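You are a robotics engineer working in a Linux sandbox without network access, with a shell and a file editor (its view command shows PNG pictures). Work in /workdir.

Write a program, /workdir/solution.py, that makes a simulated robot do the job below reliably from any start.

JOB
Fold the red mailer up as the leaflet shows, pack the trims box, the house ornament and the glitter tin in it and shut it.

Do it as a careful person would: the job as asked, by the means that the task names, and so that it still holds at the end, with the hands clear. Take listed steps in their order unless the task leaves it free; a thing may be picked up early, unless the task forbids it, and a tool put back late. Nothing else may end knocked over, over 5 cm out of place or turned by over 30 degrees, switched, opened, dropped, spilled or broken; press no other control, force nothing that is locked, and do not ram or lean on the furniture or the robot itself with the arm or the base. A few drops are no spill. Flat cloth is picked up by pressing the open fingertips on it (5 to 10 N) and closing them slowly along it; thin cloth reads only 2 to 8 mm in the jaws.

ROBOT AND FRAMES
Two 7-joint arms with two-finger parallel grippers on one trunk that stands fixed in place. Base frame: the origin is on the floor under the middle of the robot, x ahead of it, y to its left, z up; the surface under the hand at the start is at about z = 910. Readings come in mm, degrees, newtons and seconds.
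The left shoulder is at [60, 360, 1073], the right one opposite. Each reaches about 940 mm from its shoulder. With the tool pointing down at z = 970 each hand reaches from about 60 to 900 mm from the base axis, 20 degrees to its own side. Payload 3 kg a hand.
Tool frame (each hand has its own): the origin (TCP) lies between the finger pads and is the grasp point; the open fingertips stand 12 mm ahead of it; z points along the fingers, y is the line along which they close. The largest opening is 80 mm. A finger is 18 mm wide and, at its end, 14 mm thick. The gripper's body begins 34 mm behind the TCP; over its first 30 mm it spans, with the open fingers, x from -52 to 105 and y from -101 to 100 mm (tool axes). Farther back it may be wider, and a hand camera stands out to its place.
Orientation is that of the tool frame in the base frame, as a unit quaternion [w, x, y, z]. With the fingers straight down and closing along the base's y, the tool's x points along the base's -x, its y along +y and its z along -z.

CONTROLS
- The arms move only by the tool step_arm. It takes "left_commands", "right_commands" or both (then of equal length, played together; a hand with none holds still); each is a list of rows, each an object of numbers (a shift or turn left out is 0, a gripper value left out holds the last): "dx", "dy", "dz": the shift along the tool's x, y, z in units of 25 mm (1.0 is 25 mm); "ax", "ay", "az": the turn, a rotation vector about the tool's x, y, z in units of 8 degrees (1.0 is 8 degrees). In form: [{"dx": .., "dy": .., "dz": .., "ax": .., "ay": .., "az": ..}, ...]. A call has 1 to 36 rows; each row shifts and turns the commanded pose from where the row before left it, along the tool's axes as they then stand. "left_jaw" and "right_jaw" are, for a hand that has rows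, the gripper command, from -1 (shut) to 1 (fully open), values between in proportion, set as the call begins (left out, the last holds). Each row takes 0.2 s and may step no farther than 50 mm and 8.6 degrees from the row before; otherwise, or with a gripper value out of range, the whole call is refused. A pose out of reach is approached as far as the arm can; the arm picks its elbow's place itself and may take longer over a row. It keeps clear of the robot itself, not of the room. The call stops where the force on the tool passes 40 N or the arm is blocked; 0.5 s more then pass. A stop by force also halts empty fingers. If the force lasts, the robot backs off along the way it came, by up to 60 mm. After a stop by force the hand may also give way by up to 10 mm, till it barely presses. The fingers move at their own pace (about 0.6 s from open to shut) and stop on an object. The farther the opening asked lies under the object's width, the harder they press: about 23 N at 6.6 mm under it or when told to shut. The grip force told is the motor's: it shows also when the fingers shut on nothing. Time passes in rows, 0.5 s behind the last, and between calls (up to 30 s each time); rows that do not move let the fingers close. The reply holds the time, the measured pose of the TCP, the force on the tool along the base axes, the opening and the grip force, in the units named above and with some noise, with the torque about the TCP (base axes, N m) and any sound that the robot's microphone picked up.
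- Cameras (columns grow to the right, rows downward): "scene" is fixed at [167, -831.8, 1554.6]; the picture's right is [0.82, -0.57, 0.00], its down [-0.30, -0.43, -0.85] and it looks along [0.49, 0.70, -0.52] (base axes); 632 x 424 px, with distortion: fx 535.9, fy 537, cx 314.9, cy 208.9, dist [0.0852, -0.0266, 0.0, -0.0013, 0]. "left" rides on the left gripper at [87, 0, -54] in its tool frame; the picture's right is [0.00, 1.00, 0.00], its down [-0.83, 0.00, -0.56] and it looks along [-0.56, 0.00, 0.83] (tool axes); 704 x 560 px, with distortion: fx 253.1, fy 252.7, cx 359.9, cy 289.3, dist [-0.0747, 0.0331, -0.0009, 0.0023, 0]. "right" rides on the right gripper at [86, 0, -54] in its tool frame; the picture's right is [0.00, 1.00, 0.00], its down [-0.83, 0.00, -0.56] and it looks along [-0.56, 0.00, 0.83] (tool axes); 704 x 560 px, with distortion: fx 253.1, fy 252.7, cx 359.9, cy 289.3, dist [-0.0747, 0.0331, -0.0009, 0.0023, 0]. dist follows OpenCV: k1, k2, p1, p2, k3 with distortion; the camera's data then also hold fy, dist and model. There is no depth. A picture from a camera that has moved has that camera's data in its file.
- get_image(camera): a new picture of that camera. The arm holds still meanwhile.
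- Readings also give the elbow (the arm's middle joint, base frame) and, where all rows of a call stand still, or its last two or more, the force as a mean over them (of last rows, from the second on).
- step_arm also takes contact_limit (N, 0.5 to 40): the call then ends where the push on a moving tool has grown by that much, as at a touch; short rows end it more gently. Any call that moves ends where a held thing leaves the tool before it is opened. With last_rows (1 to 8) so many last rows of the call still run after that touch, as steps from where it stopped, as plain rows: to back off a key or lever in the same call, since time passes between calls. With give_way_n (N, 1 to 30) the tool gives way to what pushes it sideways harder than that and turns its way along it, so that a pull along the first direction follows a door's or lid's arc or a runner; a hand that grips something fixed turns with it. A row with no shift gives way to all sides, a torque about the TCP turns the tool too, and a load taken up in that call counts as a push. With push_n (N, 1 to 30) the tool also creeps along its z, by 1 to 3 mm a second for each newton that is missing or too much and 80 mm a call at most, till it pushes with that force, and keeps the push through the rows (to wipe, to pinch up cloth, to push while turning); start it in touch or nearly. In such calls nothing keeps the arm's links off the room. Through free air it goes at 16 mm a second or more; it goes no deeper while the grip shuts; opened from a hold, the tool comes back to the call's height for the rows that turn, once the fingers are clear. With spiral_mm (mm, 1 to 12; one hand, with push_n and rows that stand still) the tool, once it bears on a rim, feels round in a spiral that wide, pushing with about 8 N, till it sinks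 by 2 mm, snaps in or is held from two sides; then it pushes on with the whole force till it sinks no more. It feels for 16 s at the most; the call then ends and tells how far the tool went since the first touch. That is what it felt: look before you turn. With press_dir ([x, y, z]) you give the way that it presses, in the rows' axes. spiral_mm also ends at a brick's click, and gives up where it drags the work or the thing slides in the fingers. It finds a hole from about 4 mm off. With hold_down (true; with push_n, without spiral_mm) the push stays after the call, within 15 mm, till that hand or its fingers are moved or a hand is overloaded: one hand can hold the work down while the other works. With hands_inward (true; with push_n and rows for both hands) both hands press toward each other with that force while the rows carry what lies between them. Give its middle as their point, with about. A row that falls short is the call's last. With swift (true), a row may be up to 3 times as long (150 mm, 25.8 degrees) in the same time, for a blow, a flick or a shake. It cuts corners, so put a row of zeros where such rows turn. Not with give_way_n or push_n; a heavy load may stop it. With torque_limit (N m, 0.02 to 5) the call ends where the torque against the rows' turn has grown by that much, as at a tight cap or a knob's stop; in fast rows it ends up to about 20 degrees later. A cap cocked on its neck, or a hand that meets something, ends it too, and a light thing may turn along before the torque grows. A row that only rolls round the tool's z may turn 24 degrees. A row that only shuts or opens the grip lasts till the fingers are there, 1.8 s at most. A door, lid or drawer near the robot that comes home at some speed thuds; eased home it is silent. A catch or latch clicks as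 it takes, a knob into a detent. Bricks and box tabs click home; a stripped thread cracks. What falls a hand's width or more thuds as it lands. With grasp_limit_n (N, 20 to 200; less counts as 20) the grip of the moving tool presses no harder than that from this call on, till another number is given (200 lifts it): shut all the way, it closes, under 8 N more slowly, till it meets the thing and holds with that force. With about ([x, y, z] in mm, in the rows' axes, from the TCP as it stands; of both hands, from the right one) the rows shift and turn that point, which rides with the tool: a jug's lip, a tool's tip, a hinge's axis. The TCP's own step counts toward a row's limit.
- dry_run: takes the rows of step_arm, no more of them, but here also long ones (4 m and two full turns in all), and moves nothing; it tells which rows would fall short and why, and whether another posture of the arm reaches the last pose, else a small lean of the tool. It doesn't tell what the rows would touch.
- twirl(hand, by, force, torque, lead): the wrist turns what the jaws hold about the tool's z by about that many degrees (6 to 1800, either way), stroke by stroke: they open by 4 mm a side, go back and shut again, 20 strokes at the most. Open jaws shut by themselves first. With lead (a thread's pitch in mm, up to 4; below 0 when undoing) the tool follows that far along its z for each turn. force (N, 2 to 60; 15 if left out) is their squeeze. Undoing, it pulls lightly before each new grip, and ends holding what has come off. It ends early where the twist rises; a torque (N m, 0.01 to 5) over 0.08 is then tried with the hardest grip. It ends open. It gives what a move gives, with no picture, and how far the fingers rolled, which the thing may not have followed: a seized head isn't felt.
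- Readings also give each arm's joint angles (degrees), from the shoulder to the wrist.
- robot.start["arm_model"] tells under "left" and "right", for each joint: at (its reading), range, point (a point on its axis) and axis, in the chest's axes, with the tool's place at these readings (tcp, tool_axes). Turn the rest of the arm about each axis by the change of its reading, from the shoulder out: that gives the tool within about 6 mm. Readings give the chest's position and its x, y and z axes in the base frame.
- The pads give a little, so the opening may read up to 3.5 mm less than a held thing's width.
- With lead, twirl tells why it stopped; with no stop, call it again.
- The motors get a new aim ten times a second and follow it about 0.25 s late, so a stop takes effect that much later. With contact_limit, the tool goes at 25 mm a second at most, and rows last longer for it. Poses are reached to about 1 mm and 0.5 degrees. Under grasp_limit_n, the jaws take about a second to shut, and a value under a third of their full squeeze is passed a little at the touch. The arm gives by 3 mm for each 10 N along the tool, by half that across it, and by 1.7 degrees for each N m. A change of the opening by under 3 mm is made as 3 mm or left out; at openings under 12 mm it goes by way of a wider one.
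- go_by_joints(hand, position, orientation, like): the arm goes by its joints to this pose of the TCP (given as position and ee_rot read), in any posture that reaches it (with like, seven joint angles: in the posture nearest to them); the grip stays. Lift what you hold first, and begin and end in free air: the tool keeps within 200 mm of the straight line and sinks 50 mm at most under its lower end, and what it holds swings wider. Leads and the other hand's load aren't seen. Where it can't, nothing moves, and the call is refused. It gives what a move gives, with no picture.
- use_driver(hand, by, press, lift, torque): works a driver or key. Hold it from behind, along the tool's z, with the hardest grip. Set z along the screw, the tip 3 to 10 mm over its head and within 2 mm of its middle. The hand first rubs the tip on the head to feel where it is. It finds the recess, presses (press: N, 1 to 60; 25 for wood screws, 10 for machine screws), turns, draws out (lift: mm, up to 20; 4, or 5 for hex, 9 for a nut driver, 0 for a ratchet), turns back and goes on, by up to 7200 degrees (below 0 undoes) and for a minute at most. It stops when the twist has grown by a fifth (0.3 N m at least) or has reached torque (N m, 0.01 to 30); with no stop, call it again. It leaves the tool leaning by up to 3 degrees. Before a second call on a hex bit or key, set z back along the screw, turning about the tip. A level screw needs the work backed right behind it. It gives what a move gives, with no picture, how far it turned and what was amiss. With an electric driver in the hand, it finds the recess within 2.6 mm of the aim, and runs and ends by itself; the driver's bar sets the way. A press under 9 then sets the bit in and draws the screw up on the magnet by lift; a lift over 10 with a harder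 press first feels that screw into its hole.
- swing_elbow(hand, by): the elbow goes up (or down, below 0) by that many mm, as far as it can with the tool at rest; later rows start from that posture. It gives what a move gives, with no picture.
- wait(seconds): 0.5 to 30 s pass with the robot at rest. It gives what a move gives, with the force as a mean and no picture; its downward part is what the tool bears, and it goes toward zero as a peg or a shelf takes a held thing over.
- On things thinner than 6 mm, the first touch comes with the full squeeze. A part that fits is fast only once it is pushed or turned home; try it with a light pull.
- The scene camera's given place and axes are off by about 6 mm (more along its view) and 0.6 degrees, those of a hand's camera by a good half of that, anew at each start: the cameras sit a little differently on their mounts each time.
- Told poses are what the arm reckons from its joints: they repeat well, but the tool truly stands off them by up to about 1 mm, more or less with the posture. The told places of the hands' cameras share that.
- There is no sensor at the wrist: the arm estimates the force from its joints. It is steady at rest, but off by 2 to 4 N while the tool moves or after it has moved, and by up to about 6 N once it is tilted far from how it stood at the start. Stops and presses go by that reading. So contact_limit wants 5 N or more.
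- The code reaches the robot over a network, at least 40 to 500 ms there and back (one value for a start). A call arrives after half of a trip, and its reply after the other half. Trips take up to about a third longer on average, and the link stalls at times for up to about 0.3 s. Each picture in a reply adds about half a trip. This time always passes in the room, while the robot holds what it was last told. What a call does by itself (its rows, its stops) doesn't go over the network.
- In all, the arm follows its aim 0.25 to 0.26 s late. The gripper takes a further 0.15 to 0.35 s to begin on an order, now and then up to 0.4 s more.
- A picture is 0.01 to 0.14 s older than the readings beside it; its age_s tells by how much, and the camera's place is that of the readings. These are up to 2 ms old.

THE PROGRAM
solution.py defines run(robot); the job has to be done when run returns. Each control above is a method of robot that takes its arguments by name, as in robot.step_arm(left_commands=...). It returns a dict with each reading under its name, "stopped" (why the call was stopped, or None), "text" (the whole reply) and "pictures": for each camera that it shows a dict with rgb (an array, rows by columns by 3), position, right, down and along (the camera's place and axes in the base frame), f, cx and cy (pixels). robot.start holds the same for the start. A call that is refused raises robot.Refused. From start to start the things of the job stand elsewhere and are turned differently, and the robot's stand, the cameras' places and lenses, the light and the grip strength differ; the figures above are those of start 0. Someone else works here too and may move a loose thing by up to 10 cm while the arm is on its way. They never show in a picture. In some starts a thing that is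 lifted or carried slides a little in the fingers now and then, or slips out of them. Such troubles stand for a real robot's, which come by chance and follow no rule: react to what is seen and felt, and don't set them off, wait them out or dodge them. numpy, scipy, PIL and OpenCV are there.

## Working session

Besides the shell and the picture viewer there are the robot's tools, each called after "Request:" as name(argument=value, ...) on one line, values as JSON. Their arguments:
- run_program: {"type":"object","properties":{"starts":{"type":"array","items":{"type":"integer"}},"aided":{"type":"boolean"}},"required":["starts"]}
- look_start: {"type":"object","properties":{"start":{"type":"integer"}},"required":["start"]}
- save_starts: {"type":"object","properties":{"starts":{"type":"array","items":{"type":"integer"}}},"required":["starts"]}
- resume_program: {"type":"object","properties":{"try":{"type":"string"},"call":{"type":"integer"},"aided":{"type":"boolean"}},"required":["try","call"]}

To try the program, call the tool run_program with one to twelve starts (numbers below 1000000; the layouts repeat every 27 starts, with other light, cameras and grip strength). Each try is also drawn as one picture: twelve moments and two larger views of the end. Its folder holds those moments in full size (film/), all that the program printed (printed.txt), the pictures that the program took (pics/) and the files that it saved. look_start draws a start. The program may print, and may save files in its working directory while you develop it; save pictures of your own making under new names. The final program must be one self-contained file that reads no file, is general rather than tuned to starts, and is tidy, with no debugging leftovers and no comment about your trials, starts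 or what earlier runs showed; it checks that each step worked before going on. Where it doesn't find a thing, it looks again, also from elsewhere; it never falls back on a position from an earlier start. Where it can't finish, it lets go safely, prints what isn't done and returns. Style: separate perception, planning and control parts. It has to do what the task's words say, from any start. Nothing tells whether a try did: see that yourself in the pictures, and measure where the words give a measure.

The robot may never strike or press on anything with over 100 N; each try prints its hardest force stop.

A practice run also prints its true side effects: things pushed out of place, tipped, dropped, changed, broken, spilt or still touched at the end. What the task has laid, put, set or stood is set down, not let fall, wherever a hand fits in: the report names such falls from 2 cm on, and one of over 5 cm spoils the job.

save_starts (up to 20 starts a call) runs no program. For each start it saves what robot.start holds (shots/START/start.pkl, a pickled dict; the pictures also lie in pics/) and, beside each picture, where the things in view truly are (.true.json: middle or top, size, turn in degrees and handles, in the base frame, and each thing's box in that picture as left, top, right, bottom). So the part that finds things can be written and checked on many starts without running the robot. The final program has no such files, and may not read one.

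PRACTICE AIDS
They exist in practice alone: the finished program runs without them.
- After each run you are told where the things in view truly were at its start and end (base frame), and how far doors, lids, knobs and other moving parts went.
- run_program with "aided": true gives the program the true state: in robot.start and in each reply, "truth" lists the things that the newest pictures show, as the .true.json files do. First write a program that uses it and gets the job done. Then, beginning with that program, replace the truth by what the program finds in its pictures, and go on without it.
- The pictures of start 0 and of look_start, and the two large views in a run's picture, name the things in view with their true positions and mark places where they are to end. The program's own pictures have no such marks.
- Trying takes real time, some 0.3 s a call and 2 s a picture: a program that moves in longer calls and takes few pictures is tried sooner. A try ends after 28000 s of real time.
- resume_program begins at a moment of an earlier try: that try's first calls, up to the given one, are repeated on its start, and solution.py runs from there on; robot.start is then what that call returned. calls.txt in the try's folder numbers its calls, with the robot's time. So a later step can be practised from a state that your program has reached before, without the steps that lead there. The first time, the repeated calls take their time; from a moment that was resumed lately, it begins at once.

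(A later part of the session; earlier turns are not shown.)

```bash
cd /workdir; cat src/p5_control.py src/p6_job.py
```

```text
# =================================================================================================
# Control
# =================================================================================================

class OutOfReach(Trouble):
    """The arm can't follow a path; nothing of its last part was moved."""


class LostGrip(Trouble):
    """What a hand held has left its fingers."""


def rotation_between(a, b):
    return Rotation.from_matrix(a[:3, :3].T @ b[:3, :3]).as_rotvec(degrees=True)


def lean_and_azimuth(pose, hand):
    """The hand's lean as a rotation vector, and its camera's azimuth within the wrist's range."""
    z = pose[:3, 2]
    axis = np.cross((0, 0, -1.0), z)
    size = np.linalg.norm(axis)
    lean = axis / max(size, 1e-9) * bearing(-z[2], size)
    x = Rotation.from_rotvec(-lean, degrees=True).apply(pose[:3, 0])
    lowest = (-70 if hand == "left" else -290) - 60 * z[1]
    return lean, (bearing(x[0], x[1]) - lowest) % 360 + lowest


def between(a, b, hand, step, swing=7.5, least=1):
    """Poses from a to b, no more than a step and a swing apart, b included."""
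    way, rotation = b[:3, 3] - a[:3, 3], rotation_between(a, b)
    angle = np.linalg.norm(rotation)
    if angle < 25:
        def axes(k):
            return a[:3, :3] @ Rotation.from_rotvec(rotation * k, degrees=True).as_matrix()
    else:
        (lean, azimuth), (end_lean, end_azimuth) = lean_and_azimuth(a, hand), lean_and_azimuth(b, hand)
        angle = abs(end_azimuth - azimuth) + np.linalg.norm(end_lean - lean)

        def axes(k):
            leaning = Rotation.from_rotvec(lean + (end_lean - lean) * k, degrees=True).as_matrix()
            return leaning @ downward(azimuth + (end_azimuth - azimuth) * k)[:3, :3]
    count = int(np.ceil(max(np.linalg.norm(way) / step, angle / swing, least) - 1e-6))
    return [make_pose(a[:3, 3] + way * k, axes(k)) for k in np.arange(1, count + 1) / count]


def rows_along(poses):
    rows = []
    for a, b in zip(poses, poses[1:]):
        values = [*apply(inverse(a), b[:3, 3]) / 25, *rotation_between(a, b) / 8]
        rows.append(dict(zip(("dx", "dy", "dz", "ax", "ay", "az"), map(float, values))))
    return rows


ELBOW_UP = (0, -25, 20, 143, 35, 36, -45)        # joint angles of either arm at its lookout
ELBOW_OUT = (-80, 45, 125, 142, -55, 40, 30)


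class Arms:
    """Moves the hands along base frame poses and keeps the newest readings."""

    ROWS = 36

    def __init__(self, robot):
        self.robot, self.reading = robot, robot.start
        self.aim = {hand: self.pose(hand) for hand in SIDES}
        self.asked = dict.fromkeys(SIDES, OPEN)
        self.leaning = {}                        # hand: how its aim was shifted to press straight
        self.trail = []                          # (poses, openings) that lead back to free air
        self.clicks = 0

    def pose(self, hand):
        quaternion = np.roll(self.reading[f"{hand}_ee_rot"], -1)
        return make_pose(self.reading[f"{hand}_position"], Rotation.from_quat(quaternion).as_matrix())

    def force(self, hand):
        return np.array(self.reading[f"{hand}_force"])

    def opening(self, hand):
        return self.reading[f"{hand}_gripper_width"]

    def view(self, camera, picture=None):
        if picture is None:
            reply = self.robot.get_image(camera=camera)
            self.clicks += "click" in self._heard(reply)
            picture = reply["pictures"][camera]
        hands = {hand: (self.pose(hand), self.opening(hand), np.array(self.reading[f"{hand}_elbow"]))
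                 for hand in SIDES}
        return View(camera, picture, hands)

    def reaches(self, paths):
        """Whether the arms can follow the paths, told without moving."""
        return self._in_reach({f"{hand}_commands": rows_along([self.aim[hand], *poses[:self.ROWS]])
                               for hand, poses in self._fill(paths, 120, 25).items()})

    def move(self, paths, jaws=None, step=40.0, settle=False, carrying=False, **options):
        """Moves each hand through its poses. jaws: the openings asked as the move begins.
        settle: the move ends in free air, where the aim can be set to the measured pose.
        carrying: it is a trouble if what the fingers hold leaves them."""
        ahead = self._fill(paths, step)
        openings = {f"{hand}_jaw": float(opening) * 2 / OPEN - 1 for hand, opening in (jaws or {}).items()}
        self.trail.append(({hand: [self.aim[hand]] for hand in paths}, dict(self.asked)))
        self.asked.update(jaws or {})
        while any(ahead.values()):
            commands = {f"{hand}_commands": rows_along([self.aim[hand], *poses[:self.ROWS]])
                        for hand, poses in ahead.items()}
            length = max(sum(np.abs(list(row.values())).sum() for row in rows) for rows in commands.values())
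            if length > 2.5 and not self._in_reach(commands):
                raise OutOfReach(f"a move of the {' and '.join(paths)} hand is out of reach")
            try:
                self.reading = self.robot.step_arm(**commands, **openings, **options)
            except self.robot.Refused as refusal:
                raise Trouble(f"a move was refused: {refusal}")
            self.clicks += "click" in self._heard(self.reading)
            stop = self.reading["stopped"]
            row = re.search(r"row (\d+)", stop or "")
            done = min(int(row.group(1)) - 1 if row else self.ROWS, len(next(iter(ahead.values()))) - bool(stop))
            for hand, poses in ahead.items():
                self.trail[-1][0][hand] += poses[:done]
                self.aim[hand] = self.trail[-1][0][hand][-1]
            ahead = {hand: poses[done:] for hand, poses in ahead.items()}
            if not stop:
                continue
            self.aim.update({hand: self.pose(hand) for hand in paths})
            if "held thing" not in stop:
                raise Trouble(stop.split(";")[0])
            if carrying:
                self.forget(*paths)
                raise LostGrip("the thing left the fingers")
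            ahead = self._fill(ahead, step)
        if settle:
            self.aim.update({hand: self.pose(hand) for hand in paths})

    def take_posture(self, hand, joints):
        """Keeps the tool's pose, in free air, and bends the arm about as the joint angles say."""
        if np.abs(np.subtract(self.reading[f"{hand}_joint angles"], joints)[[0, 2]]).max() < 45:
            return
        quaternion = np.roll(Rotation.from_matrix(self.aim[hand][:3, :3]).as_quat(), 1)
        try:
            self.reading = self.robot.go_by_joints(hand=hand, position=self.aim[hand][:3, 3].tolist(),
                                                   orientation=quaternion.tolist(), like=list(joints))
        except self.robot.Refused:
            return
        self.aim[hand] = self.pose(hand)

    def set_jaws(self, hand, opening, rows=4):
        """Gives the fingers time to get to the opening or to meet something. Tells where they are."""
        self.move({hand: [self.aim[hand]] * rows}, {hand: opening})
        return self.opening(hand)

    def press(self, hand, pose, force):
        """Presses down at the pose and stays so, without dragging what is under the fingers."""
        self.move({hand: [raised(pose, 3)]})
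        options = dict(push_n=force, press_dir=[float(-a) for a in pose[2, :3]], hold_down=True)
        self.leaning[hand] = np.zeros(3)
        self.move({hand: [self.aim[hand]] * 6}, **options)
        self.leaning[hand] = self.force(hand) * (0.3, 0.3, 0)
        self.move({hand: [shift(*self.leaning[hand]) @ self.aim[hand]] * 2}, **options)
        del self.trail[-2:]

    def ease_off(self, hand, height=20.0):
        """Ends a press."""
        start = shift(*-self.leaning.pop(hand)) @ self.aim[hand]
        try:
            self.move({hand: [raised(start, 9), raised(start, 9 + height)]}, step=3, settle=True)
        except Trouble:
            self.move({hand: [raised(self.aim[hand], height)]}, step=3, settle=True)
        self.trail.pop()

    def forget(self, *hands):
        """The hands are in free air, so their ways there need never be gone back."""
        for (poses, _), hand in itertools.product(self.trail, hands):
            poses.pop(hand, None)
        self.trail = [entry for entry in self.trail if entry[0]]

    def go_back(self):
        """Takes the hands back the way they came, opening them where they had closed."""
        for hand in list(self.leaning):
            self.ease_off(hand)
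        trail = list(self.trail)
        for poses, openings in reversed(trail):
            try:
                self.move({hand: path[::-1] for hand, path in poses.items()}, step=20)
                for hand in poses:
                    if openings[hand] > self.asked[hand]:
                        self.set_jaws(hand, openings[hand])
            except Trouble:
                continue
        self.trail = []

    def _fill(self, paths, step, swing=7.5):
        """Lists of poses, a row apart, that lead the hands through their paths in step."""
        filled = {hand: [self.aim[hand]] for hand in paths}
        for index in range(max(map(len, paths.values()))):
            legs = {hand: (filled[hand][-1], path[min(index, len(path) - 1)], hand, step, swing)
                    for hand, path in paths.items()}
            count = max(len(between(*leg)) for leg in legs.values())
            for hand, leg in legs.items():
                filled[hand] += between(*leg, count)
        return {hand: poses[1:] for hand, poses in filled.items()}

    def _in_reach(self, commands):
        try:
            return self.robot.dry_run(**commands)["text"].startswith("every row is in reach")
        except self.robot.Refused:
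            return False

    @staticmethod
    def _heard(reply):
        return "".join(line for line in reply["text"].splitlines() if line.startswith("heard"))



# =================================================================================================
# The job
# =================================================================================================

OTHER = {"right": "left", "left": "right"}
SURVEY = ((0, 70, -100, 20, 240), (-40, 80, -160, 32, 230), (-40, 170, 115, -20, 250))
SEARCH = (("right", 600, -150), ("right", 720, -50), ("right", 520, -280), ("left", 620, 250))


class Worker:
    """Looks and moves relative to the mailer. A left hand's poses are the right one's, mirrored."""

    def __init__(self, robot):
        self.arms, self.world = Arms(robot), World(910.0)
        self.room = self.work_pose = None
        self.setbacks = 0                        # how often the present step has gone wrong

    def at(self, hand, pose):
        return self.world.mailer @ mirrored(pose, SIDES[hand])

    def go(self, hand, *poses, jaw=None, **options):
        self.arms.move({hand: [self.at(hand, pose) for pose in poses]},
                       None if jaw is None else {hand: jaw}, **options)

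    def go_both(self, **paths):
        self.arms.move({hand: [self.at(hand, pose) for pose in poses] for hand, poses in paths.items()})

    def here(self, hand, measured=False):
        pose = self.arms.pose(hand) if measured else self.arms.aim[hand]
        return mirrored(inverse(self.world.mailer) @ pose, SIDES[hand])

    def approach(self, hand, *poses, jaw):
        """From free air to the first pose, which the hand turns for in the lobby, and on."""
        self.go(hand, make_pose(LOBBY, poses[0]), jaw=jaw)
        self.arms.forget(hand)
        self.go(hand, *poses, settle=True)

    def retire(self, hand, lookout=LOOKOUTS[0]):
        """From free air to the lookout."""
        here = self.here(hand)
        if np.abs(here - lookout).max() > 12:
            far = np.linalg.norm(here[:3, 3] - LOOKOUTS[0][:3, 3]) > 70
            self.go(hand, *[make_pose(LOBBY, here)] * int(far), lookout, lookout)
        self.arms.forget(hand)
        self.arms.take_posture(hand, ELBOW_UP)

    def look(self, moved=None):
        """Brings the hands to their lookouts and measures the mailer."""
        for lookout, cameras in zip(LOOKOUTS, (SIDES, (*SIDES, "scene"))):
            for hand in SIDES:
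                self.retire(hand, lookout)
            if self.world.track([self.arms.view(camera) for camera in cameras], moved or {}):
                return
        raise Trouble("the mailer isn't seen as it should be")

    def check_place(self, *hands):
        """Makes sure, just before a touch, that the mailer is still where it was measured."""
        world = self.world
        state, share = world.locate([self.arms.view(hand) for hand in hands], world.state)
        if share > 0.55 and np.linalg.norm(mailer_pose(state)[:3, 3] - world.mailer[:3, 3]) > 6:
            raise Trouble("the mailer has moved")
        if share < 0.45 and not self.setbacks:
            raise Trouble("the mailer isn't seen where it was")

    def shut_on_card(self, hand):
        if not 1.5 < self.arms.set_jaws(hand, 0) < 8:
            raise Trouble(f"the {hand} hand missed the card")

    def hold_front(self, hand, u, height=34.0, pitch=0.0):
        """Pinches the front wall. Gives the hand's pose."""
        pose = front_pinch(u, self.world.state["front"], height, pitch)
        self.approach(hand, make_pose((u + 20, FRONT_V - 10, 160), pose), raised(pose, 70), jaw=36)
        self.check_place(hand)
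        self.go(hand, pose, step=15, settle=True)
        self.shut_on_card(hand)
        return pose

    def let_go(self, hand, opening=30.0, distance=60.0):
        self.arms.set_jaws(hand, opening, rows=3)
        self.go(hand, backed(self.here(hand), distance))
        self.arms.forget(hand)

    def hold_down(self, hand, pose, force=25.0):
        self.arms.press(hand, self.at(hand, pose), force)

    def crease(self, hand, wall, pose_at, tool_point, angles, goal):
        """Presses a wall on through the angles till it is at the goal or resists. Gives the last."""
        for angle in angles:
            self.go(hand, pose_at(angle), pose_at(angle))
            if fold_reached(self.here(hand, True), tool_point, wall) > goal or self.arms.force(hand)[2] > 20:
                break
        return angle

    def require(self, names, least, most=180):
        for name in names:
            if not least <= self.world.state[name] <= most:
                raise Trouble(f"the {name} stands at {self.world.state[name]:.0f} degrees")


class Layout(Worker):
    """Surveys the counter, moves the things about and lays the blank out at the counter's edge."""

    def overlook(self, station):
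        """Both hands look at the flat blank from one of the survey's stations."""
        ahead, aside, azimuth, pitch, distance = station
        x, y, z = np.clip(apply(self.world.mailer, BLANK_MIDDLE), (520, 0, 0), (640, 180, 2000))
        poses = {hand: placed((x + ahead, y - side * aside, z), downward(side * azimuth, pitch), (0, 0, distance))
                 for hand, side in SIDES.items()}
        self.travel(**poses)
        return [self.arms.view(hand) for hand in SIDES]

    def travel(self, **poses):
        """Up, over and down."""
        aim = self.arms.aim
        self.arms.move({hand: [raised(aim[hand], 0.7 * max(pose[2, 3] - aim[hand][2, 3], 0)), pose, pose, pose]
                        for hand, pose in poses.items()}, settle=True)
        for hand in poses:
            self.arms.forget(hand)

    def stand_by(self, hand):
        self.travel(**{hand: placed((430, 60 - 330 * SIDES[hand], self.world.state["z"] + 280), downward(180))})

    def survey(self):
        world = self.world
        first = [self.arms.view(*pair) for pair in self.arms.robot.start["pictures"].items()]
        world.state, _ = search_blank(first, world.state)
        views = [view for station in SURVEY for view in self.overlook(station)] + [self.arms.view("scene")]
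        world.state, _ = search_blank(views, world.state)
        if not world.calibrate(views):
            raise Trouble("the flat blank wasn't found")
        edge = find_counter_edge(views + first, world.state)
        if edge is None:
            raise Trouble("the counter's edge wasn't found")
        for name in world.find_things(views, THINGS):
            views += self.seek(name)
        self.room = Room(carve_heights(views + first, world.state), world.state["z"], edge).without(world.things)
        self.work_pose = choose_work_pose(self.room)

    def seek(self, name):
        """Looks for a thing from above, where it was last and here and there. Gives the views."""
        views, stations = [], list(SEARCH)
        if name in self.world.things:
            x, y = self.world.things[name][:2, 3]
            stations.insert(0, ("right" if y < 150 else "left", min(x - 30, 700), y))
        for hand, x, y in stations:
            self.stand_by(OTHER[hand])
            self.travel(**{hand: placed((x, y, self.world.state["z"] + 290), downward(180, 10))})
            views.append(self.arms.view(hand))
            if not self.world.find_things(views[-1:], [name]):
                return views
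        raise Trouble(f"the {name} wasn't found")

    def look_round(self, name):
        """Looks straight down beside a thing, to see more exactly how much room there is."""
        x, y, z = self.world.things[name][:3, 3]
        hand, views = "right" if y < 150 else "left", []
        self.stand_by(OTHER[hand])
        for ahead, aside in ((-50, -50), (0, 50)):
            self.travel(**{hand: placed((min(x + ahead, 790), y + aside, z + 260), downward(-20 * SIDES[hand], -35))})
            views.append(self.arms.view(hand))
        self.room = self.room.lowered(carve_heights(views, self.world.state))

    def look_at_blank(self):
        views = self.overlook(SURVEY[0])
        state, share = self.world.locate(views, self.world.state)
        if share < 0.7:
            views += self.overlook(SURVEY[1])
            state, share = self.world.locate(views, search_blank(views, state)[0])
        if share < 0.6:
            raise Trouble("the flat blank wasn't found")
        self.world.expect(mailer_pose(state))

    def room_for(self, name, state=None):
        """The room with the mailer and all other things in it."""
        others = {other: pose for other, pose in self.world.things.items() if other != name}
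        return self.room.holding(others, state or self.world.state)

    def route(self, name, hand, end, points):
        detours = [apply(self.world.mailer, np.multiply(LOBBY, (side, 1, 1))) for side in (1, -1)]
        return plan_route(self.room_for(name), hand, self.arms.aim[hand], end, points, detours)

    def choose_grasp(self, name, plain):
        """The hand, its grasp in the thing's frame and its way there; None if none has room."""
        pose = self.world.things[name]
        for hand, grasp in plan_grasps(self.room_for(name), name, pose, plain)[:12]:
            self.stand_by(OTHER[hand])
            route = self.route(name, hand, way_down(pose @ grasp)[0], hand_points(GRASP_OPENING))
            if self.arms.reaches({hand: route + way_down(pose @ grasp)}):
                return hand, grasp, route
        return None

    def come_over(self, hand, name, route, opening):
        """Takes the route to above a thing. Tells whether that is still where it was."""
        before = self.world.things[name]
        self.arms.move({hand: [*route, route[-1]]}, {hand: opening}, settle=True)
        self.arms.forget(hand)
        if not self.world.track_thing([self.arms.view(hand)], name):
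            self.seek(name)
            return False
        return displacement(name, before, self.world.things[name]) < 10

    def pick_up(self, name, plain):
        """Takes a thing, with a plain grasp or with any; makes room for that first if need be.
        Gives the hand and its pose in the thing's frame."""
        looked = False
        for _ in range(8):
            choice = self.choose_grasp(name, plain)
            if choice:
                hand, grasp, route = choice
                if self.come_over(hand, name, route, GRASP_OPENING) and self.grip(hand, name, grasp):
                    return hand, grasp
            elif not looked:
                self.look_round(name)
                looked = True
            elif plain and self.choose_grasp(name, False):
                self.park(name, self.room.reserving([], self.work_pose))
            else:
                self.push_free(name)
        raise Trouble(f"the {name} could not be taken")

    def grip(self, hand, name, grasp):
        """From above a thing down to it and, with it, up a little. Tells whether it was caught."""
        arms, (above, near, pose) = self.arms, way_down(self.world.things[name] @ grasp)
        arms.move({hand: [near]}, step=20, settle=True)
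        arms.move({hand: [pose]}, step=8)
        if 44 < arms.set_jaws(hand, 0, rows=5) < 64:
            arms.move({hand: [raised(pose, 10), near]}, step=15, carrying=True)
            return True
        arms.set_jaws(hand, GRASP_OPENING)
        arms.move({hand: [near, above]}, step=20)
        arms.forget(hand)
        return False

    def push_free(self, name):
        """Pushes a thing that is hemmed in to where it can be taken."""
        arms = self.arms
        for hand, start, end, way in plan_pushes(self.room_for(name), name, self.world.things[name])[:10]:
            self.stand_by(OTHER[hand])
            route = self.route(name, hand, way_down(start)[0], hand_points(0))
            if arms.reaches({hand: [*route, start, end]}):
                break
        else:
            raise OutOfReach(f"there is no room to take the {name}")
        arms.move({hand: route}, {hand: 0}, settle=True)
        arms.move({hand: way_down(start)[1:]}, step=10)
        arms.move({hand: [end]}, step=6)
        arms.move({hand: way_down(shift(*-way * 5 / np.linalg.norm(way)) @ end)[::-1]}, step=15, settle=True)
        self.world.things[name] = shift(*way) @ self.world.things[name]
        self.seek(name)

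    def carry(self, hand, name, grasp, end):
        load = apply(inverse(grasp), thing_points(name) - (0, 0, 8))
        route = self.route(name, hand, end, np.vstack([hand_points(50), load]))
        self.arms.move({hand: [*route, end]}, step=25, carrying=True, settle=True)

    def park(self, name, taken):
        """Sets a thing down where it is out of the way and easy to take."""
        hand, grasp = self.pick_up(name, plain=False)
        arms, things = self.arms, self.world.things
        later = self.room_for(name, open_box(self.work_pose))
        spots = plan_parking(self.room_for(name), later, taken, name, things[name], hand, grasp)
        spot = next((spot for spot in spots[:10] if arms.reaches({hand: way_down(spot @ grasp)})), things[name])
        above, near, pose = way_down(spot @ grasp)
        self.carry(hand, name, grasp, near)
        arms.move({hand: [raised(pose, 0.7)] * 2}, step=8, carrying=True)
        arms.set_jaws(hand, GRASP_OPENING)
        arms.forget(hand)
        things[name] = spot
        self.come_over(hand, name, [near, above], GRASP_OPENING)

    def lay_out(self):
        """Clears the way and slides the blank till its front wall stands out over the edge."""
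        seen = False
        for _ in range(16):
            off = inverse(self.work_pose) @ self.world.mailer
            arrived = abs(off[0, 3]) < 12 and -10 < off[1, 3] < 3 and abs(yaw_of(off)) < 2
            path = [self.world.mailer] if arrived else plan_slide(self.room, self.world.mailer, self.work_pose)
            taken = self.room.reserving(path, self.work_pose)
            gaps = {name: taken.clearance([pose], thing_points(name))[0] for name, pose in self.world.things.items()}
            if min(gaps.values()) < 4:
                self.park(min(gaps, key=gaps.get), taken)
                seen = False
            elif not seen:
                self.look_at_blank()
                seen = True
            elif arrived:
                return
            else:
                self.slide(path)
                seen = False
        raise Trouble("the blank didn't get to the counter's edge")

    def slide(self, path):
        """Slides the blank along as much of the path as the hands can with one hold."""
        arms = self.arms

        def cage(poses, gap, height=0.0):
            return {hand: [raised(pose @ notch_pose(*notch, gap), height) for pose in poses]
                    for hand, notch in notches.items()}

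        for count, notches in plan_strokes(self.room.holding(self.world.things), path)[:8]:
            above, stroke = cage(path[:1], 5, 60), cage([*path[:count:3], path[count - 1]], 0)
            if arms.reaches({hand: above[hand] + stroke[hand] for hand in SIDES}):
                break
        else:
            raise OutOfReach("the blank can't be slid from where it lies")
        arms.move(cage(path[:1] * 3, 5, 60), dict.fromkeys(SIDES, NOTCH_OPENING), settle=True)
        arms.forget(*SIDES)
        self.check_place(*SIDES)
        try:
            arms.move(cage(path[:1], 5, 5), step=15, settle=True)
            arms.move(cage(path[:1], 5, -0.4), step=2)
            arms.move(cage(path[:1], 0.8, -0.4), step=3)
            arms.move(cage(path[:count], 0.8, -0.4), step=9)
            self.world.expect(path[count - 1])
            arms.move(cage([path[count - 1]], 2, 6), step=3)
        finally:
            arms.move({hand: [raised(arms.aim[hand], 55)] for hand in SIDES}, step=20)
            arms.forget(*SIDES)
```

```bash
cd /workdir; cat src/p4_poses.py src/p3_world.py; sed -n 1,140p src/p1_model.py
```

```text
# =================================================================================================
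# Planning: tool poses in the mailer's frame, written for the right hand and the right side
# =================================================================================================

LOOKOUTS = (placed((160, -110, 235), downward(-45, 35)), placed((130, -130, 280), downward(-75, 25)))
LOBBY = (240, -85, 185)                          # a place where the hand can turn freely
FRONT_PAD = (-HALF_FINGER, 0, TIP)               # the fingertips' edge on the side without camera
REAR_PAD = (HALF_FINGER, 0, TIP)                 # and the one on the camera's side


def folded(*creases):
    """The move of the last panel in a chain of (crease, angle)."""
    pose = np.eye(4)
    for name, angle in creases:
        pose = pose @ crease_turn(name if name in PANELS else f"right {name}", angle)
    return pose


def sweep(start, end, step):
    """Angles from the start to the end, no more than a step apart."""
    return np.linspace(start, end, int(np.ceil(abs(end - start) / step)) + 1)


def tipped(roll, pivot, pitch=0.0):
    """The mailer rolled up about the line u = pivot, and pitched up about its front crease."""
    return turn("y", roll * np.sign(pivot), (pivot, 0, 0)) @ turn("x", pitch, (0, FRONT_V, 0))


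BASE_HOLD = placed((58, 25, CARD), downward(-90, -15), FRONT_PAD)
MIDDLE_HOLD = placed((30, -12, CARD), downward(-90, 2), REAR_PAD)
FLAP_HOLD = placed((205, 0, CARD), downward(0, 15), REAR_PAD)
TOP_HOLD = turn("y", -8, (96, 0, 70.9)) @ placed((96, 0, 70.9), pointing((-1, 0, 0), (0, 0, 1)), FRONT_PAD)

FRONT_FINGER = (HALF_FINGER, OPEN / 2, TIP)


def front_lift(angle, gap=0.0):
    """One open finger behind the front wall; while that lies flat, it comes from under the rim."""
    lean = np.interp(angle, (15, 60), (40, 3))
    slope, overlap = min(lean, 90 - angle), np.interp(angle, (15, 50), (15.5, 12.5))
    rim = apply(folded(("front", angle)), (80, FRONT_V - FRONT_HEIGHT, -gap))
    return placed(rim + overlap * np.array([0, sin(slope), -cos(slope)]),
                  turn("x", lean) @ downward(0, 25), FRONT_FINGER)


def front_pinch(u, angle, height=34.0, pitch=0.0):
    """The front wall between the fingers, from above."""
    return folded(("front", angle - 90)) @ placed((u, FRONT_V, CARD / 2 + height), downward(0, pitch))


def wing_pinch(bend, lag=0.0, skew=5.0, v=183.0):
    """A wing between the fingers, from the side, in the lid's frame."""
    axes = turn("x", -lag) @ turn("z", skew) @ pointing((-1, 0, 0), (0, 1, 0))
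    return folded(("wing", bend)) @ placed((113, v, CARD / 2), axes)


def lid_lever(angle):
    """One open finger, from the side, behind the wing of a lid that is in line with the back wall."""
    axes = turn("y", -9) @ turn("x", min(angle, 90)) @ wing_pinch(0)
    return placed(apply(folded(("back", angle)), (116, BACK_V + 121, 0)), axes, (-HALF_FINGER, OPEN / 2, 0))


def back_press(angle):
    """The shut fingers on the outside of the back wall."""
    return placed(apply(folded(("back", angle)), (30, BACK_V + 59, 0)), downward(90, 8), FRONT_PAD)


def back_ear_pinch(angle, wall, skew=38.0):
    axes = turn("z", -skew) @ pointing((0, -1, 0), (1, 0, 0))
    return folded(("back", wall), ("back ear", angle)) @ placed((137, 100, CARD / 2), axes)


def front_ear_pinch(angle, wall):
    axes = pointing((0, 1, 0), (-1, 0, 0))
    return folded(("front", wall), ("front ear", angle)) @ placed((130, -100, CARD / 2), axes)


def ear_press(wall, angle):
    """The back of one open finger on the outside of the "front" or "back" wall's ear."""
    ear = folded((wall, 87), (f"{wall} ear", angle))
    if wall == "back":
        axes = downward(-90, np.interp(angle, (100, 150), (37, 42)), -10)
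        return placed(apply(ear, (EAR_U + 28, BACK_V + 49, 0)), axes, (-HALF_FINGER, OPEN / 2 + FINGER, TIP))
    return placed(apply(ear, (EAR_U + 32, FRONT_V - 45, 0)), downward(-90, -3, -15),
                  (HALF_FINGER, OPEN / 2 + FINGER, TIP))


ROLL_OPENING = 50.0


def side_roll(angle):
    """The inner fingertip behind the side flap, whose end points that far round from the counter.
    Up to 90 degrees the whole flap rises; from there on its inner wall rolls in."""
    lean = np.interp(angle, (0, 55, 130, 180, 200), (55, 40, 40, 10, 0))
    axes = downward(-90, np.interp(angle, (70, 110), (0, 18)), -lean)
    v = np.interp(angle, (65, 100, 150, 200), (0, -18, -18, -7))
    if angle <= 90:
        finger = (np.interp(angle, (70, 90), (0, HALF_FINGER)), ROLL_OPENING / 2 + FINGER, TIP)
        return placed(apply(folded(("outer", angle)), (OUTER_U + 122, v, 0)), axes, finger)
    hinge = flat_pose(OUTER_U - np.interp(angle, (90, 180), (0, 4)), v, 69.4, 0) @ turn("y", -angle)
    radius = np.interp(angle, (90, 125, 150, 180, 240), (52, 48, 35, 31, 45))
    finger = (HALF_FINGER, ROLL_OPENING / 2 + np.interp(angle + lean, (165, 185), (FINGER, 0)), TIP)
    return placed(apply(hinge, (radius, 0, -CARD / 2)), axes, finger)


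def side_catch(roll, pivot, angle, gap):
    """The fingertip that far under the side flap of a mailer that is rolled up."""
    point = apply(tipped(roll, pivot) @ folded(("outer", angle)), (OUTER_U + 122, 0, -gap))
    return placed(point, side_roll(roll + angle), (0, ROLL_OPENING / 2 + FINGER, TIP))


def side_pinch(opening, z, pitch=9.0):
    """The rolled side wall between the fingers, the outer one on its outer face."""
    return placed((100.5 - opening / 2, -2.5, z), downward(-90, pitch))


def lid_prop(angle):
    """The shut fingers behind the top of the upright lid, which leans with the back wall."""
    return placed((35, BACK_V + CARD / 2 + 206 * cos(angle) / sin(angle), 207), downward(-90, 28), REAR_PAD)


def wing_press(angle):
    """The tip of one open finger on the outside of the wing of the upright lid."""
    wing = folded(("back", np.interp(angle, (60, 120), (89.5, 87.5))),
                  ("lid", np.interp(angle, (0, 15, 60, 110, 170), (0, 4, 2, -3, -9))), ("wing", angle))
    axes = downward(-90, np.interp(angle, (0, 140), (0, 40)), -18)
    tip = np.array(corners((-HALF_FINGER, HALF_FINGER), (OPEN / 2, OPEN / 2 + FINGER), (TIP,)))
    stand_off = (apply(axes, tip - tip.mean(0)) @ wing[:3, 2]).max()
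    point = apply(wing, (WING_U + np.interp(angle, (0, 90), (42, 36)), LID_V + 56, -stand_off))
    return placed(point, axes, tip.mean(0))


def tuck_pinch(lid, angle):
    """The tuck flap between the fingers, which come from the front rather than from straight above."""
    axes = turn("x", max(15 - lid - angle, 0)) @ pointing((0, -1, 0), (1, 0, 0))
    return folded(("back", 89), ("lid", lid), ("tuck", angle)) @ placed((0, TUCK_V + 44, CARD / 2), axes)


def tuck_steer(lid, first_lid, first_angle):
    """The shut fingers on the tuck flap, which they fold in as they bring the lid down."""
    angle = np.interp(lid, (first_lid - 2, first_lid + 14, 49, 58, 71), (first_angle - 3, first_angle + 15, 115, 116, 110))
    point = apply(folded(("back", 89), ("lid", lid), ("tuck", angle)), (-15, TUCK_V + 33, 0))
    return placed(point, downward(90, -np.interp(lid + angle, (45, 100, 170), (20, 35, 86))), FRONT_PAD)


def lid_press(angle):
    """The shut fingers on top of the lid, near its front."""
    return placed(apply(folded(("back", 89), ("lid", angle)), (0, TUCK_V - 16, 0)), downward(90, -14), FRONT_PAD)


def fold_reached(pose, tool_point, wall):
    """How far the "front" or "back" wall is folded while that point of the tool presses on it."""
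    _, v, z = apply(pose, tool_point)
    return bearing(v - BACK_V if wall == "back" else FRONT_V - v, z - CARD / 2) + 1.5


SLOTS = {"trims box": -1, "house ornament": 1, "glitter tin": 0}


def slot_pose(name):
    """Where a thing is let go. The hand is wider than the box, so it leans in for the outer two,
    which come to stand on their inner edges."""
    side = SLOTS[name]
    if not side:
        return shift(0, -2, 21.3)
    return turn("y", -20 * side, (29 * side, 0, CARD)) @ shift(54 * side, 3, CARD + 3.5)


class World:
    """What is known of the mailer, the things and the cameras' mounts."""

    MOUNT_SPREAD = {key: size * (1.7 if camera == "scene" else 1) for camera, keys in MOUNT_KEYS.items()
                    for key, size in zip(keys, (3.5, 3.5, 4.5, 0.35, 0.35, 0.35))}

    def __init__(self, z):
        self.state = {**dict.fromkeys([*CREASES, *self.MOUNT_SPREAD, "x", "y", "yaw"], 0.0), "z": z}
        self.things = {}                         # name: the pose of its foot
        self.packed = {}                         # name: that pose in the mailer's frame
        self.locked = set()                      # creases that can't move any more

    @property
    def mailer(self):
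        return mailer_pose(self.state)

    def expect(self, pose):
        self.state.update(x=pose[0, 3], y=pose[1, 3], yaw=yaw_of(pose))

    def calibrate(self, views, freedom=1.0):
        """Fits the cameras' mounts together with the flat blank. Tells whether all agrees."""
        spread = {key: size * freedom for key, size in self.MOUNT_SPREAD.items()}
        self.state, share = fit_mailer(views, self.state, {"x": 20, "y": 20, "yaw": 5, **spread})
        return share > 0.7

    def track(self, views, moved):
        """Measures the mailer anew; moved: crease: the angle it should now have. Tells whether it
        was found."""
        fits = []
        for prior in ({**self.state, **moved}, self.state)[:1 + bool(moved)]:
            fits.append(self._measure_folds(views, *self.locate(views, prior, moved), moved))
            if fits[-1][1] > 0.78:
                break
        state, self.share = max(fits, key=lambda fit: fit[1])
        if self.share > 0.62:
            self.state = state
            self.things.update({name: self.mailer @ pose for name, pose in self.packed.items()})
        return self.share > 0.62

    def locate(self, views, prior, moved=()):
        """The mailer's state, near the prior one or shifted, and the share of its rims found."""
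        fit = self._fit(views, prior, moved)
        if fit[1] < 0.75:
            overlap, state = Overlap(views), prior
            for step, count in ((24, 11), (8, 5)):
                offsets = np.array(sorted(np.arange(-5, 6) * step, key=abs)[:count])
                state = overlap.scan(state, x=state["x"] + offsets, y=state["y"] + offsets)
                state = overlap.scan(state, yaw=state["yaw"] + offsets / 4)
            other = self._fit(views, state, moved)
            if other[1] > fit[1] + 0.05:
                return other
        return fit

    def _fit(self, views, prior, moved):
        spread = {name: 8 if name in moved else 2 for name in CREASES if name not in self.locked}
        return fit_mailer(views, prior, {"x": 8, "y": 8, "yaw": 4, **spread})

    def _measure_folds(self, views, state, share, first):
        """Tries every angle for the creases whose panels don't clearly show where the state has them."""
        overlap, angles, changed = Overlap(views), np.arange(-15.0, 127, 3), []
        expected, found = rim_support(views, state)
        for name in sorted(CREASES, key=lambda name: name not in first):
            if name in self.locked or found @ BEYOND[name] > 0.65 * expected @ BEYOND[name] + 2:
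                continue
            options = [{**state, name: angle} for angle in (state[name], *angles)]
            supports = [rim_support(views, option) for option in options]
            scores = np.array([np.dot((-0.45, 1), support).sum() + overlap(option) / 10
                               for support, option in zip(supports, options)])
            best = scores.argmax()
            if scores[best] > scores[0] + 3.5 and supports[best][1] @ BEYOND[name] > 4:
                state, (expected, found) = options[best], supports[best]
                changed.append(name)
        return self._fit(views, state, changed) if changed else (state, share)

    def find_things(self, views, names, height=0.0):
        """Searches the counter for things. Gives the names of those that were not found."""
        grid, z = Grid((350, 1020), (-600, 600), 3.0), self.state["z"] + height + THING_HEIGHT
        missing = []
        for name, guesses in search_things(views, self.state, names, grid, z).items():
            pose, match = max((fit_thing(views, self.state, name, guess) for guess in guesses), key=lambda fit: fit[1])
            if match > GOOD_MATCH[name]:
                self.things[name] = pose
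            else:
                missing.append(name)
        return missing

    def track_thing(self, views, name):
        """Tells whether the thing was found again, at its last place or elsewhere."""
        pose, match = fit_thing(views, self.state, name, self.things[name])
        if match > GOOD_MATCH[name] - 0.25 * (displacement(name, pose, self.things[name]) < 6):
            self.things[name] = pose
            return True
        return not self.find_things(views, [name])


def displacement(name, a, b):
    """How far a thing's outline lies apart in two poses."""
    outline = [(0, 0, 0)] if name == "glitter tin" else [(x, y, 0) for x, y in THINGS[name]]
    return np.linalg.norm(apply(a, outline) - apply(b, outline), axis=1).max()


GOOD_MATCH = {"trims box": 0.82, "house ornament": 0.82, "glitter tin": 0.66}
"""Fold a roll-end mailer, pack three things in it and shut it, with two arms.

Lengths are in mm, angles in degrees, poses are 4 x 4 matrices. The mailer's frame has its origin
under the middle of the base panel, with u (x) to the right, v (y) toward the lid and z up.
The parts of this file: models, perception, planning, control and the job's steps.
"""
import itertools
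import re
from functools import partial

import cv2
import numpy as np
from scipy import ndimage
from scipy.spatial.transform import Rotation

SIDES = {"right": 1, "left": -1}


class Trouble(Exception):
    """A step did not go as planned."""


# =================================================================================================
# Models: poses, the mailer, the things and the hand
# =================================================================================================

def sin(angle):
    return np.sin(np.radians(angle))


def cos(angle):
    return np.cos(np.radians(angle))


def bearing(x, y):
    return np.degrees(np.arctan2(y, x))


def wrap(angle, period=360):
    return (angle + period / 2) % period - period / 2


def shift(x=0.0, y=0.0, z=0.0):
    pose = np.eye(4)
    pose[:3, 3] = x, y, z
    return pose


def turn(axis, angle, about=(0, 0, 0)):
    """A turn about the line along "x", "y" or "z" through the given point."""
    i, j = {"x": (1, 2), "y": (2, 0), "z": (0, 1)}[axis]
    pose = np.eye(4)
    pose[i, i] = pose[j, j] = cos(angle)
    pose[j, i], pose[i, j] = sin(angle), -sin(angle)
    pose[:3, 3] = about - pose[:3, :3] @ about
    return pose


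def make_pose(position, axes):
    pose = shift(*position)
    pose[:3, :3] = axes[:3, :3]
    return pose


def inverse(pose):
    return make_pose(-pose[:3, :3].T @ pose[:3, 3], pose[:3, :3].T)


def apply(pose, points):
    return np.asarray(points, float) @ pose[:3, :3].T + pose[:3, 3]


def flat_pose(x, y, z, yaw):
    return shift(x, y, z) @ turn("z", yaw)


def yaw_of(pose):
    return bearing(pose[0, 0], pose[1, 0])


def mirrored(pose, side):
    """A tool pose written for the mailer's right side (1), on the given side."""
    return np.diag([side, 1.0, 1, 1]) @ pose @ np.diag([1.0, side, 1, 1])


def downward(azimuth, pitch=0.0, roll=0.0):
    """The hand pointing down, its camera toward the azimuth. Pitch leans its top toward the
    camera, roll leans it toward the tool's y."""
    return turn("z", azimuth) @ np.diag([1.0, -1, -1, 1]) @ turn("y", -pitch) @ turn("x", roll)


def pointing(z, x):
    """The hand with its fingers along z and its camera toward x."""
    return make_pose((0, 0, 0), np.column_stack([x, np.cross(z, x), z]))


def placed(point, axes, tool_point=(0, 0, 0)):
    """The tool pose with these axes that has its tool_point at the point."""
    return make_pose(point - axes[:3, :3] @ tool_point, axes)


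def backed(pose, distance):
    return pose @ shift(z=-distance)


def raised(pose, height):
    return shift(z=height) @ pose


CARD = 3.0                                       # thickness; the creases lie in its middle
FRONT_V, BACK_V, LID_V, TUCK_V = -54.1, 54.1, 122.1, 226.0
EAR_U, WING_U, OUTER_U, TOP_U, INNER_U, END_U = 94.9, 86.7, 98.3, 166.2, 173.1, 238.5
FRONT_HEIGHT = 67.3


def blank_panels():
    """name: (parent, the crease's axis, its place, its sense, outline) of the flat blank."""
    def strip(u, v0, v1):
        return [(-u, v0), (u, v0), (u, v1), (-u, v1)]

    panels = {
        "base": (None, "x", 0, 0, strip(OUTER_U, FRONT_V, BACK_V)),
        "front": ("base", "x", FRONT_V, -1, strip(EAR_U, FRONT_V - FRONT_HEIGHT, FRONT_V)),
        "back": ("base", "x", BACK_V, 1, strip(EAR_U, BACK_V, LID_V)),
        "lid": ("back", "x", LID_V, 1, strip(WING_U, LID_V, TUCK_V)),
        "tuck": ("lid", "x", TUCK_V, 1, [(-82, TUCK_V), (82, TUCK_V), (82, 270), (76, 281),
                                         (65, 286.6), (-65, 286.6), (-76, 281), (-82, 270)]),
    }
    ear = [(EAR_U, 57), (144.3, 57), (144.3, 103.7), (118, 118.2), (EAR_U, 119.3)]
    flaps = {
        "front ear": ("front", EAR_U, [(u, -v) for u, v in ear]),
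        "back ear": ("back", EAR_U, ear),
        "wing": ("lid", WING_U, [(WING_U, 123), (105, 127.6), (123, 140), (136, 153.5), (145.3, 168.5),
                                 (145.3, 198), (WING_U, 219.3)]),
        "outer": ("base", OUTER_U, [(OUTER_U, -55.4), (TOP_U, -55.4), (TOP_U, 55.4),
                                    (OUTER_U, 55.4)]),
        "top": ("outer", TOP_U, [(TOP_U, -51.4), (INNER_U, -51.4), (INNER_U, 51.4), (TOP_U, 51.4)]),
        "inner": ("top", INNER_U, [(INNER_U, -51.4), (END_U, -47.9), (END_U, 47.9), (INNER_U, 51.4)]),
    }
    for (side, sign), (name, (parent, u, outline)) in itertools.product(SIDES.items(), flaps.items()):
```

```bash
cd /workdir; sed -n 140,217p src/p1_model.py; cat tr.sh last.sh ed.py; grep -n "^==" runs/096_start24/log.txt | tail -20
```

```text
    for (side, sign), (name, (parent, u, outline)) in itertools.product(SIDES.items(), flaps.items()):
        parent = f"{side} {parent}" if parent in flaps else parent
        panels[f"{side} {name}"] = (parent, "y", sign * u, -sign, [(sign * a, b) for a, b in outline])
    return panels


PANELS = blank_panels()
CREASES = list(PANELS)[1:]


def hangs_on(panel, crease):
    return panel is not None and (panel == crease or hangs_on(PANELS[panel][0], crease))


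BEYOND = {crease: np.array([hangs_on(panel, crease) for panel in PANELS]) for crease in CREASES}


def crease_turn(name, angle):
    """How a panel moves against its parent when its crease is folded by the angle."""
    _, axis, place, sense, _ = PANELS[name]
    about = (0, place, CARD / 2) if axis == "x" else (place, 0, CARD / 2)
    return turn(axis, sense * angle, about)


def mailer_pose(state):
    return flat_pose(state["x"], state["y"], state["z"], state["yaw"])


def panel_poses(state):
    """The poses of all panels, from a state that holds x, y, z, yaw and the creases' angles."""
    poses = {"base": mailer_pose(state)}
    for name in CREASES:
        poses[name] = poses[PANELS[name][0]] @ crease_turn(name, state[name])
    return np.array(list(poses.values()))


THING_HEIGHT = 18.0
THINGS = {                                       # outlines seen from above; the width is along x
    "trims box": [(-25, -40), (25, -40), (25, 40), (-25, 40)],
    "house ornament": [(-25, -37.5), (25, -37.5), (25, 12.5), (0, 37.5), (-25, 12.5)],
    "glitter tin": [(26 * cos(a), 26 * sin(a)) for a in range(0, 360, 20)],
}

TIP = 12.0                                       # the fingertips stand this far ahead of the TCP
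FINGER = 14.0                                    # a fingertip's thickness
HALF_FINGER = 9.0                                # half of its width
OPEN = 80.0
WRIST = 220.0                                    # the wrist lies this far behind the TCP


def corners(xs, ys, zs):
    return list(itertools.product(xs, ys, zs))


def hand_parts(opening):
    """The gripper as convex parts, each given by its corners in the tool frame."""
    parts = [
        corners((-19, 19), (-101, 101), (-34,)) + corners((-26, 26), (-98, 98), (-100,)),
        corners((-34, 34), (-90, 90), (-105, -150)),
        corners((-52, -26), (-17, 17), (-45, -82)),
        [(x, y, z) for x, z in ((78, -61), (96, -48), (110, -69), (91, -83)) for y in (-14, 14)],
        [(x, y, z) for x, z in ((26, -90), (26, -102), (82, -66), (86, -78)) for y in (-6, 6)],
        [(45 * cos(a), 45 * sin(a), z) for a in range(0, 360, 45) for z in (-105, -WRIST - 50)],
    ]
    for s in (1, -1):
        pad, back = s * opening / 2, s * (opening / 2 + FINGER)
        waist = corners((-HALF_FINGER, HALF_FINGER), (pad, back), (-8,))
        parts.append(waist + corners((-HALF_FINGER, HALF_FINGER), (pad, back), (TIP,)))
        parts.append(waist + corners((-10.5, 10.5), (pad + 2 * s, back + 12 * s), (-34,)))
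    return [np.array(part, float) for part in parts]


def wire_points(part, count):
    """Points on the lines between all the corners of a convex part."""
    first, second = np.triu_indices(len(part), 1)
    share = np.linspace(0, 1, count)[:, None, None]
    return (part[first] * share + part[second] * (1 - share)).reshape(-1, 3)

# bash tr.sh RUN [before] : the moves before each trouble
for d in /workdir/runs/$1*; do echo "-- $(basename $d) $(tail -1 $d/log.txt | cut -c1-60)"; grep -aE -B${2:-4} "${3:-TROUBLE|Traceback}" $d/log.txt | sed -E 's/ \| \[.*//' | cut -c1-${W:-170}; done
# bash last.sh RUN [tail] [pattern]: the log without single moves
for d in /workdir/runs/$1*; do echo "-- $(basename $d) $(grep -a '^Trying' $d/printed.txt | cut -c1-150 | tr '\n' ' ')"; grep -v '^  \.#' $d/log.txt | grep -E "${3:-.}" | tail -n ${2:-200} | cut -c1-${W:-190}; done
def sub(f,*pairs):
    f='/workdir/src/'+f if not f.startswith('/') else f
    s=open(f).read()
    for a,b in pairs:
        assert s.count(a)>=1,(f,a); s=s.replace(a,b)
    open(f,'w').write(s)
6:== 1 lay the blank out call 13 t=15
55:== 2 raise the front wall call 86 t=124
81:== 3 raise the back wall call 126 t=190
139:== 4 fold the left ears in call 207 t=331
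180:== 5 fold the right ears in call 269 t=413
211:== 6 roll the right wall in call 316 t=478
279:== 7 roll the left wall in call 396 t=601
328:== 8 pack the trims box call 460 t=706
369:== 9 pack the house ornament call 516 t=789
384:== TROUBLE #534 the mailer isn't seen where it was
429:== 10 pack the glitter tin call 592 t=935
450:== 11 fold the lid's wings call 619 t=974
495:== 12 fold the tuck flap call 688 t=1081
517:== 13 shut the lid call 719 t=1133
542:== TROUBLE #751 the lid stands at 36 degrees
571:== TROUBLE #787 the lid stands at 26 degrees
577:== TROUBLE #795 a move of the right hand is out of reach
581:== TROUBLE #799 a move of the right hand is out of reach
585:== TROUBLE #803 a move of the right hand is out of reach
587:== FAILED shut the lid
```

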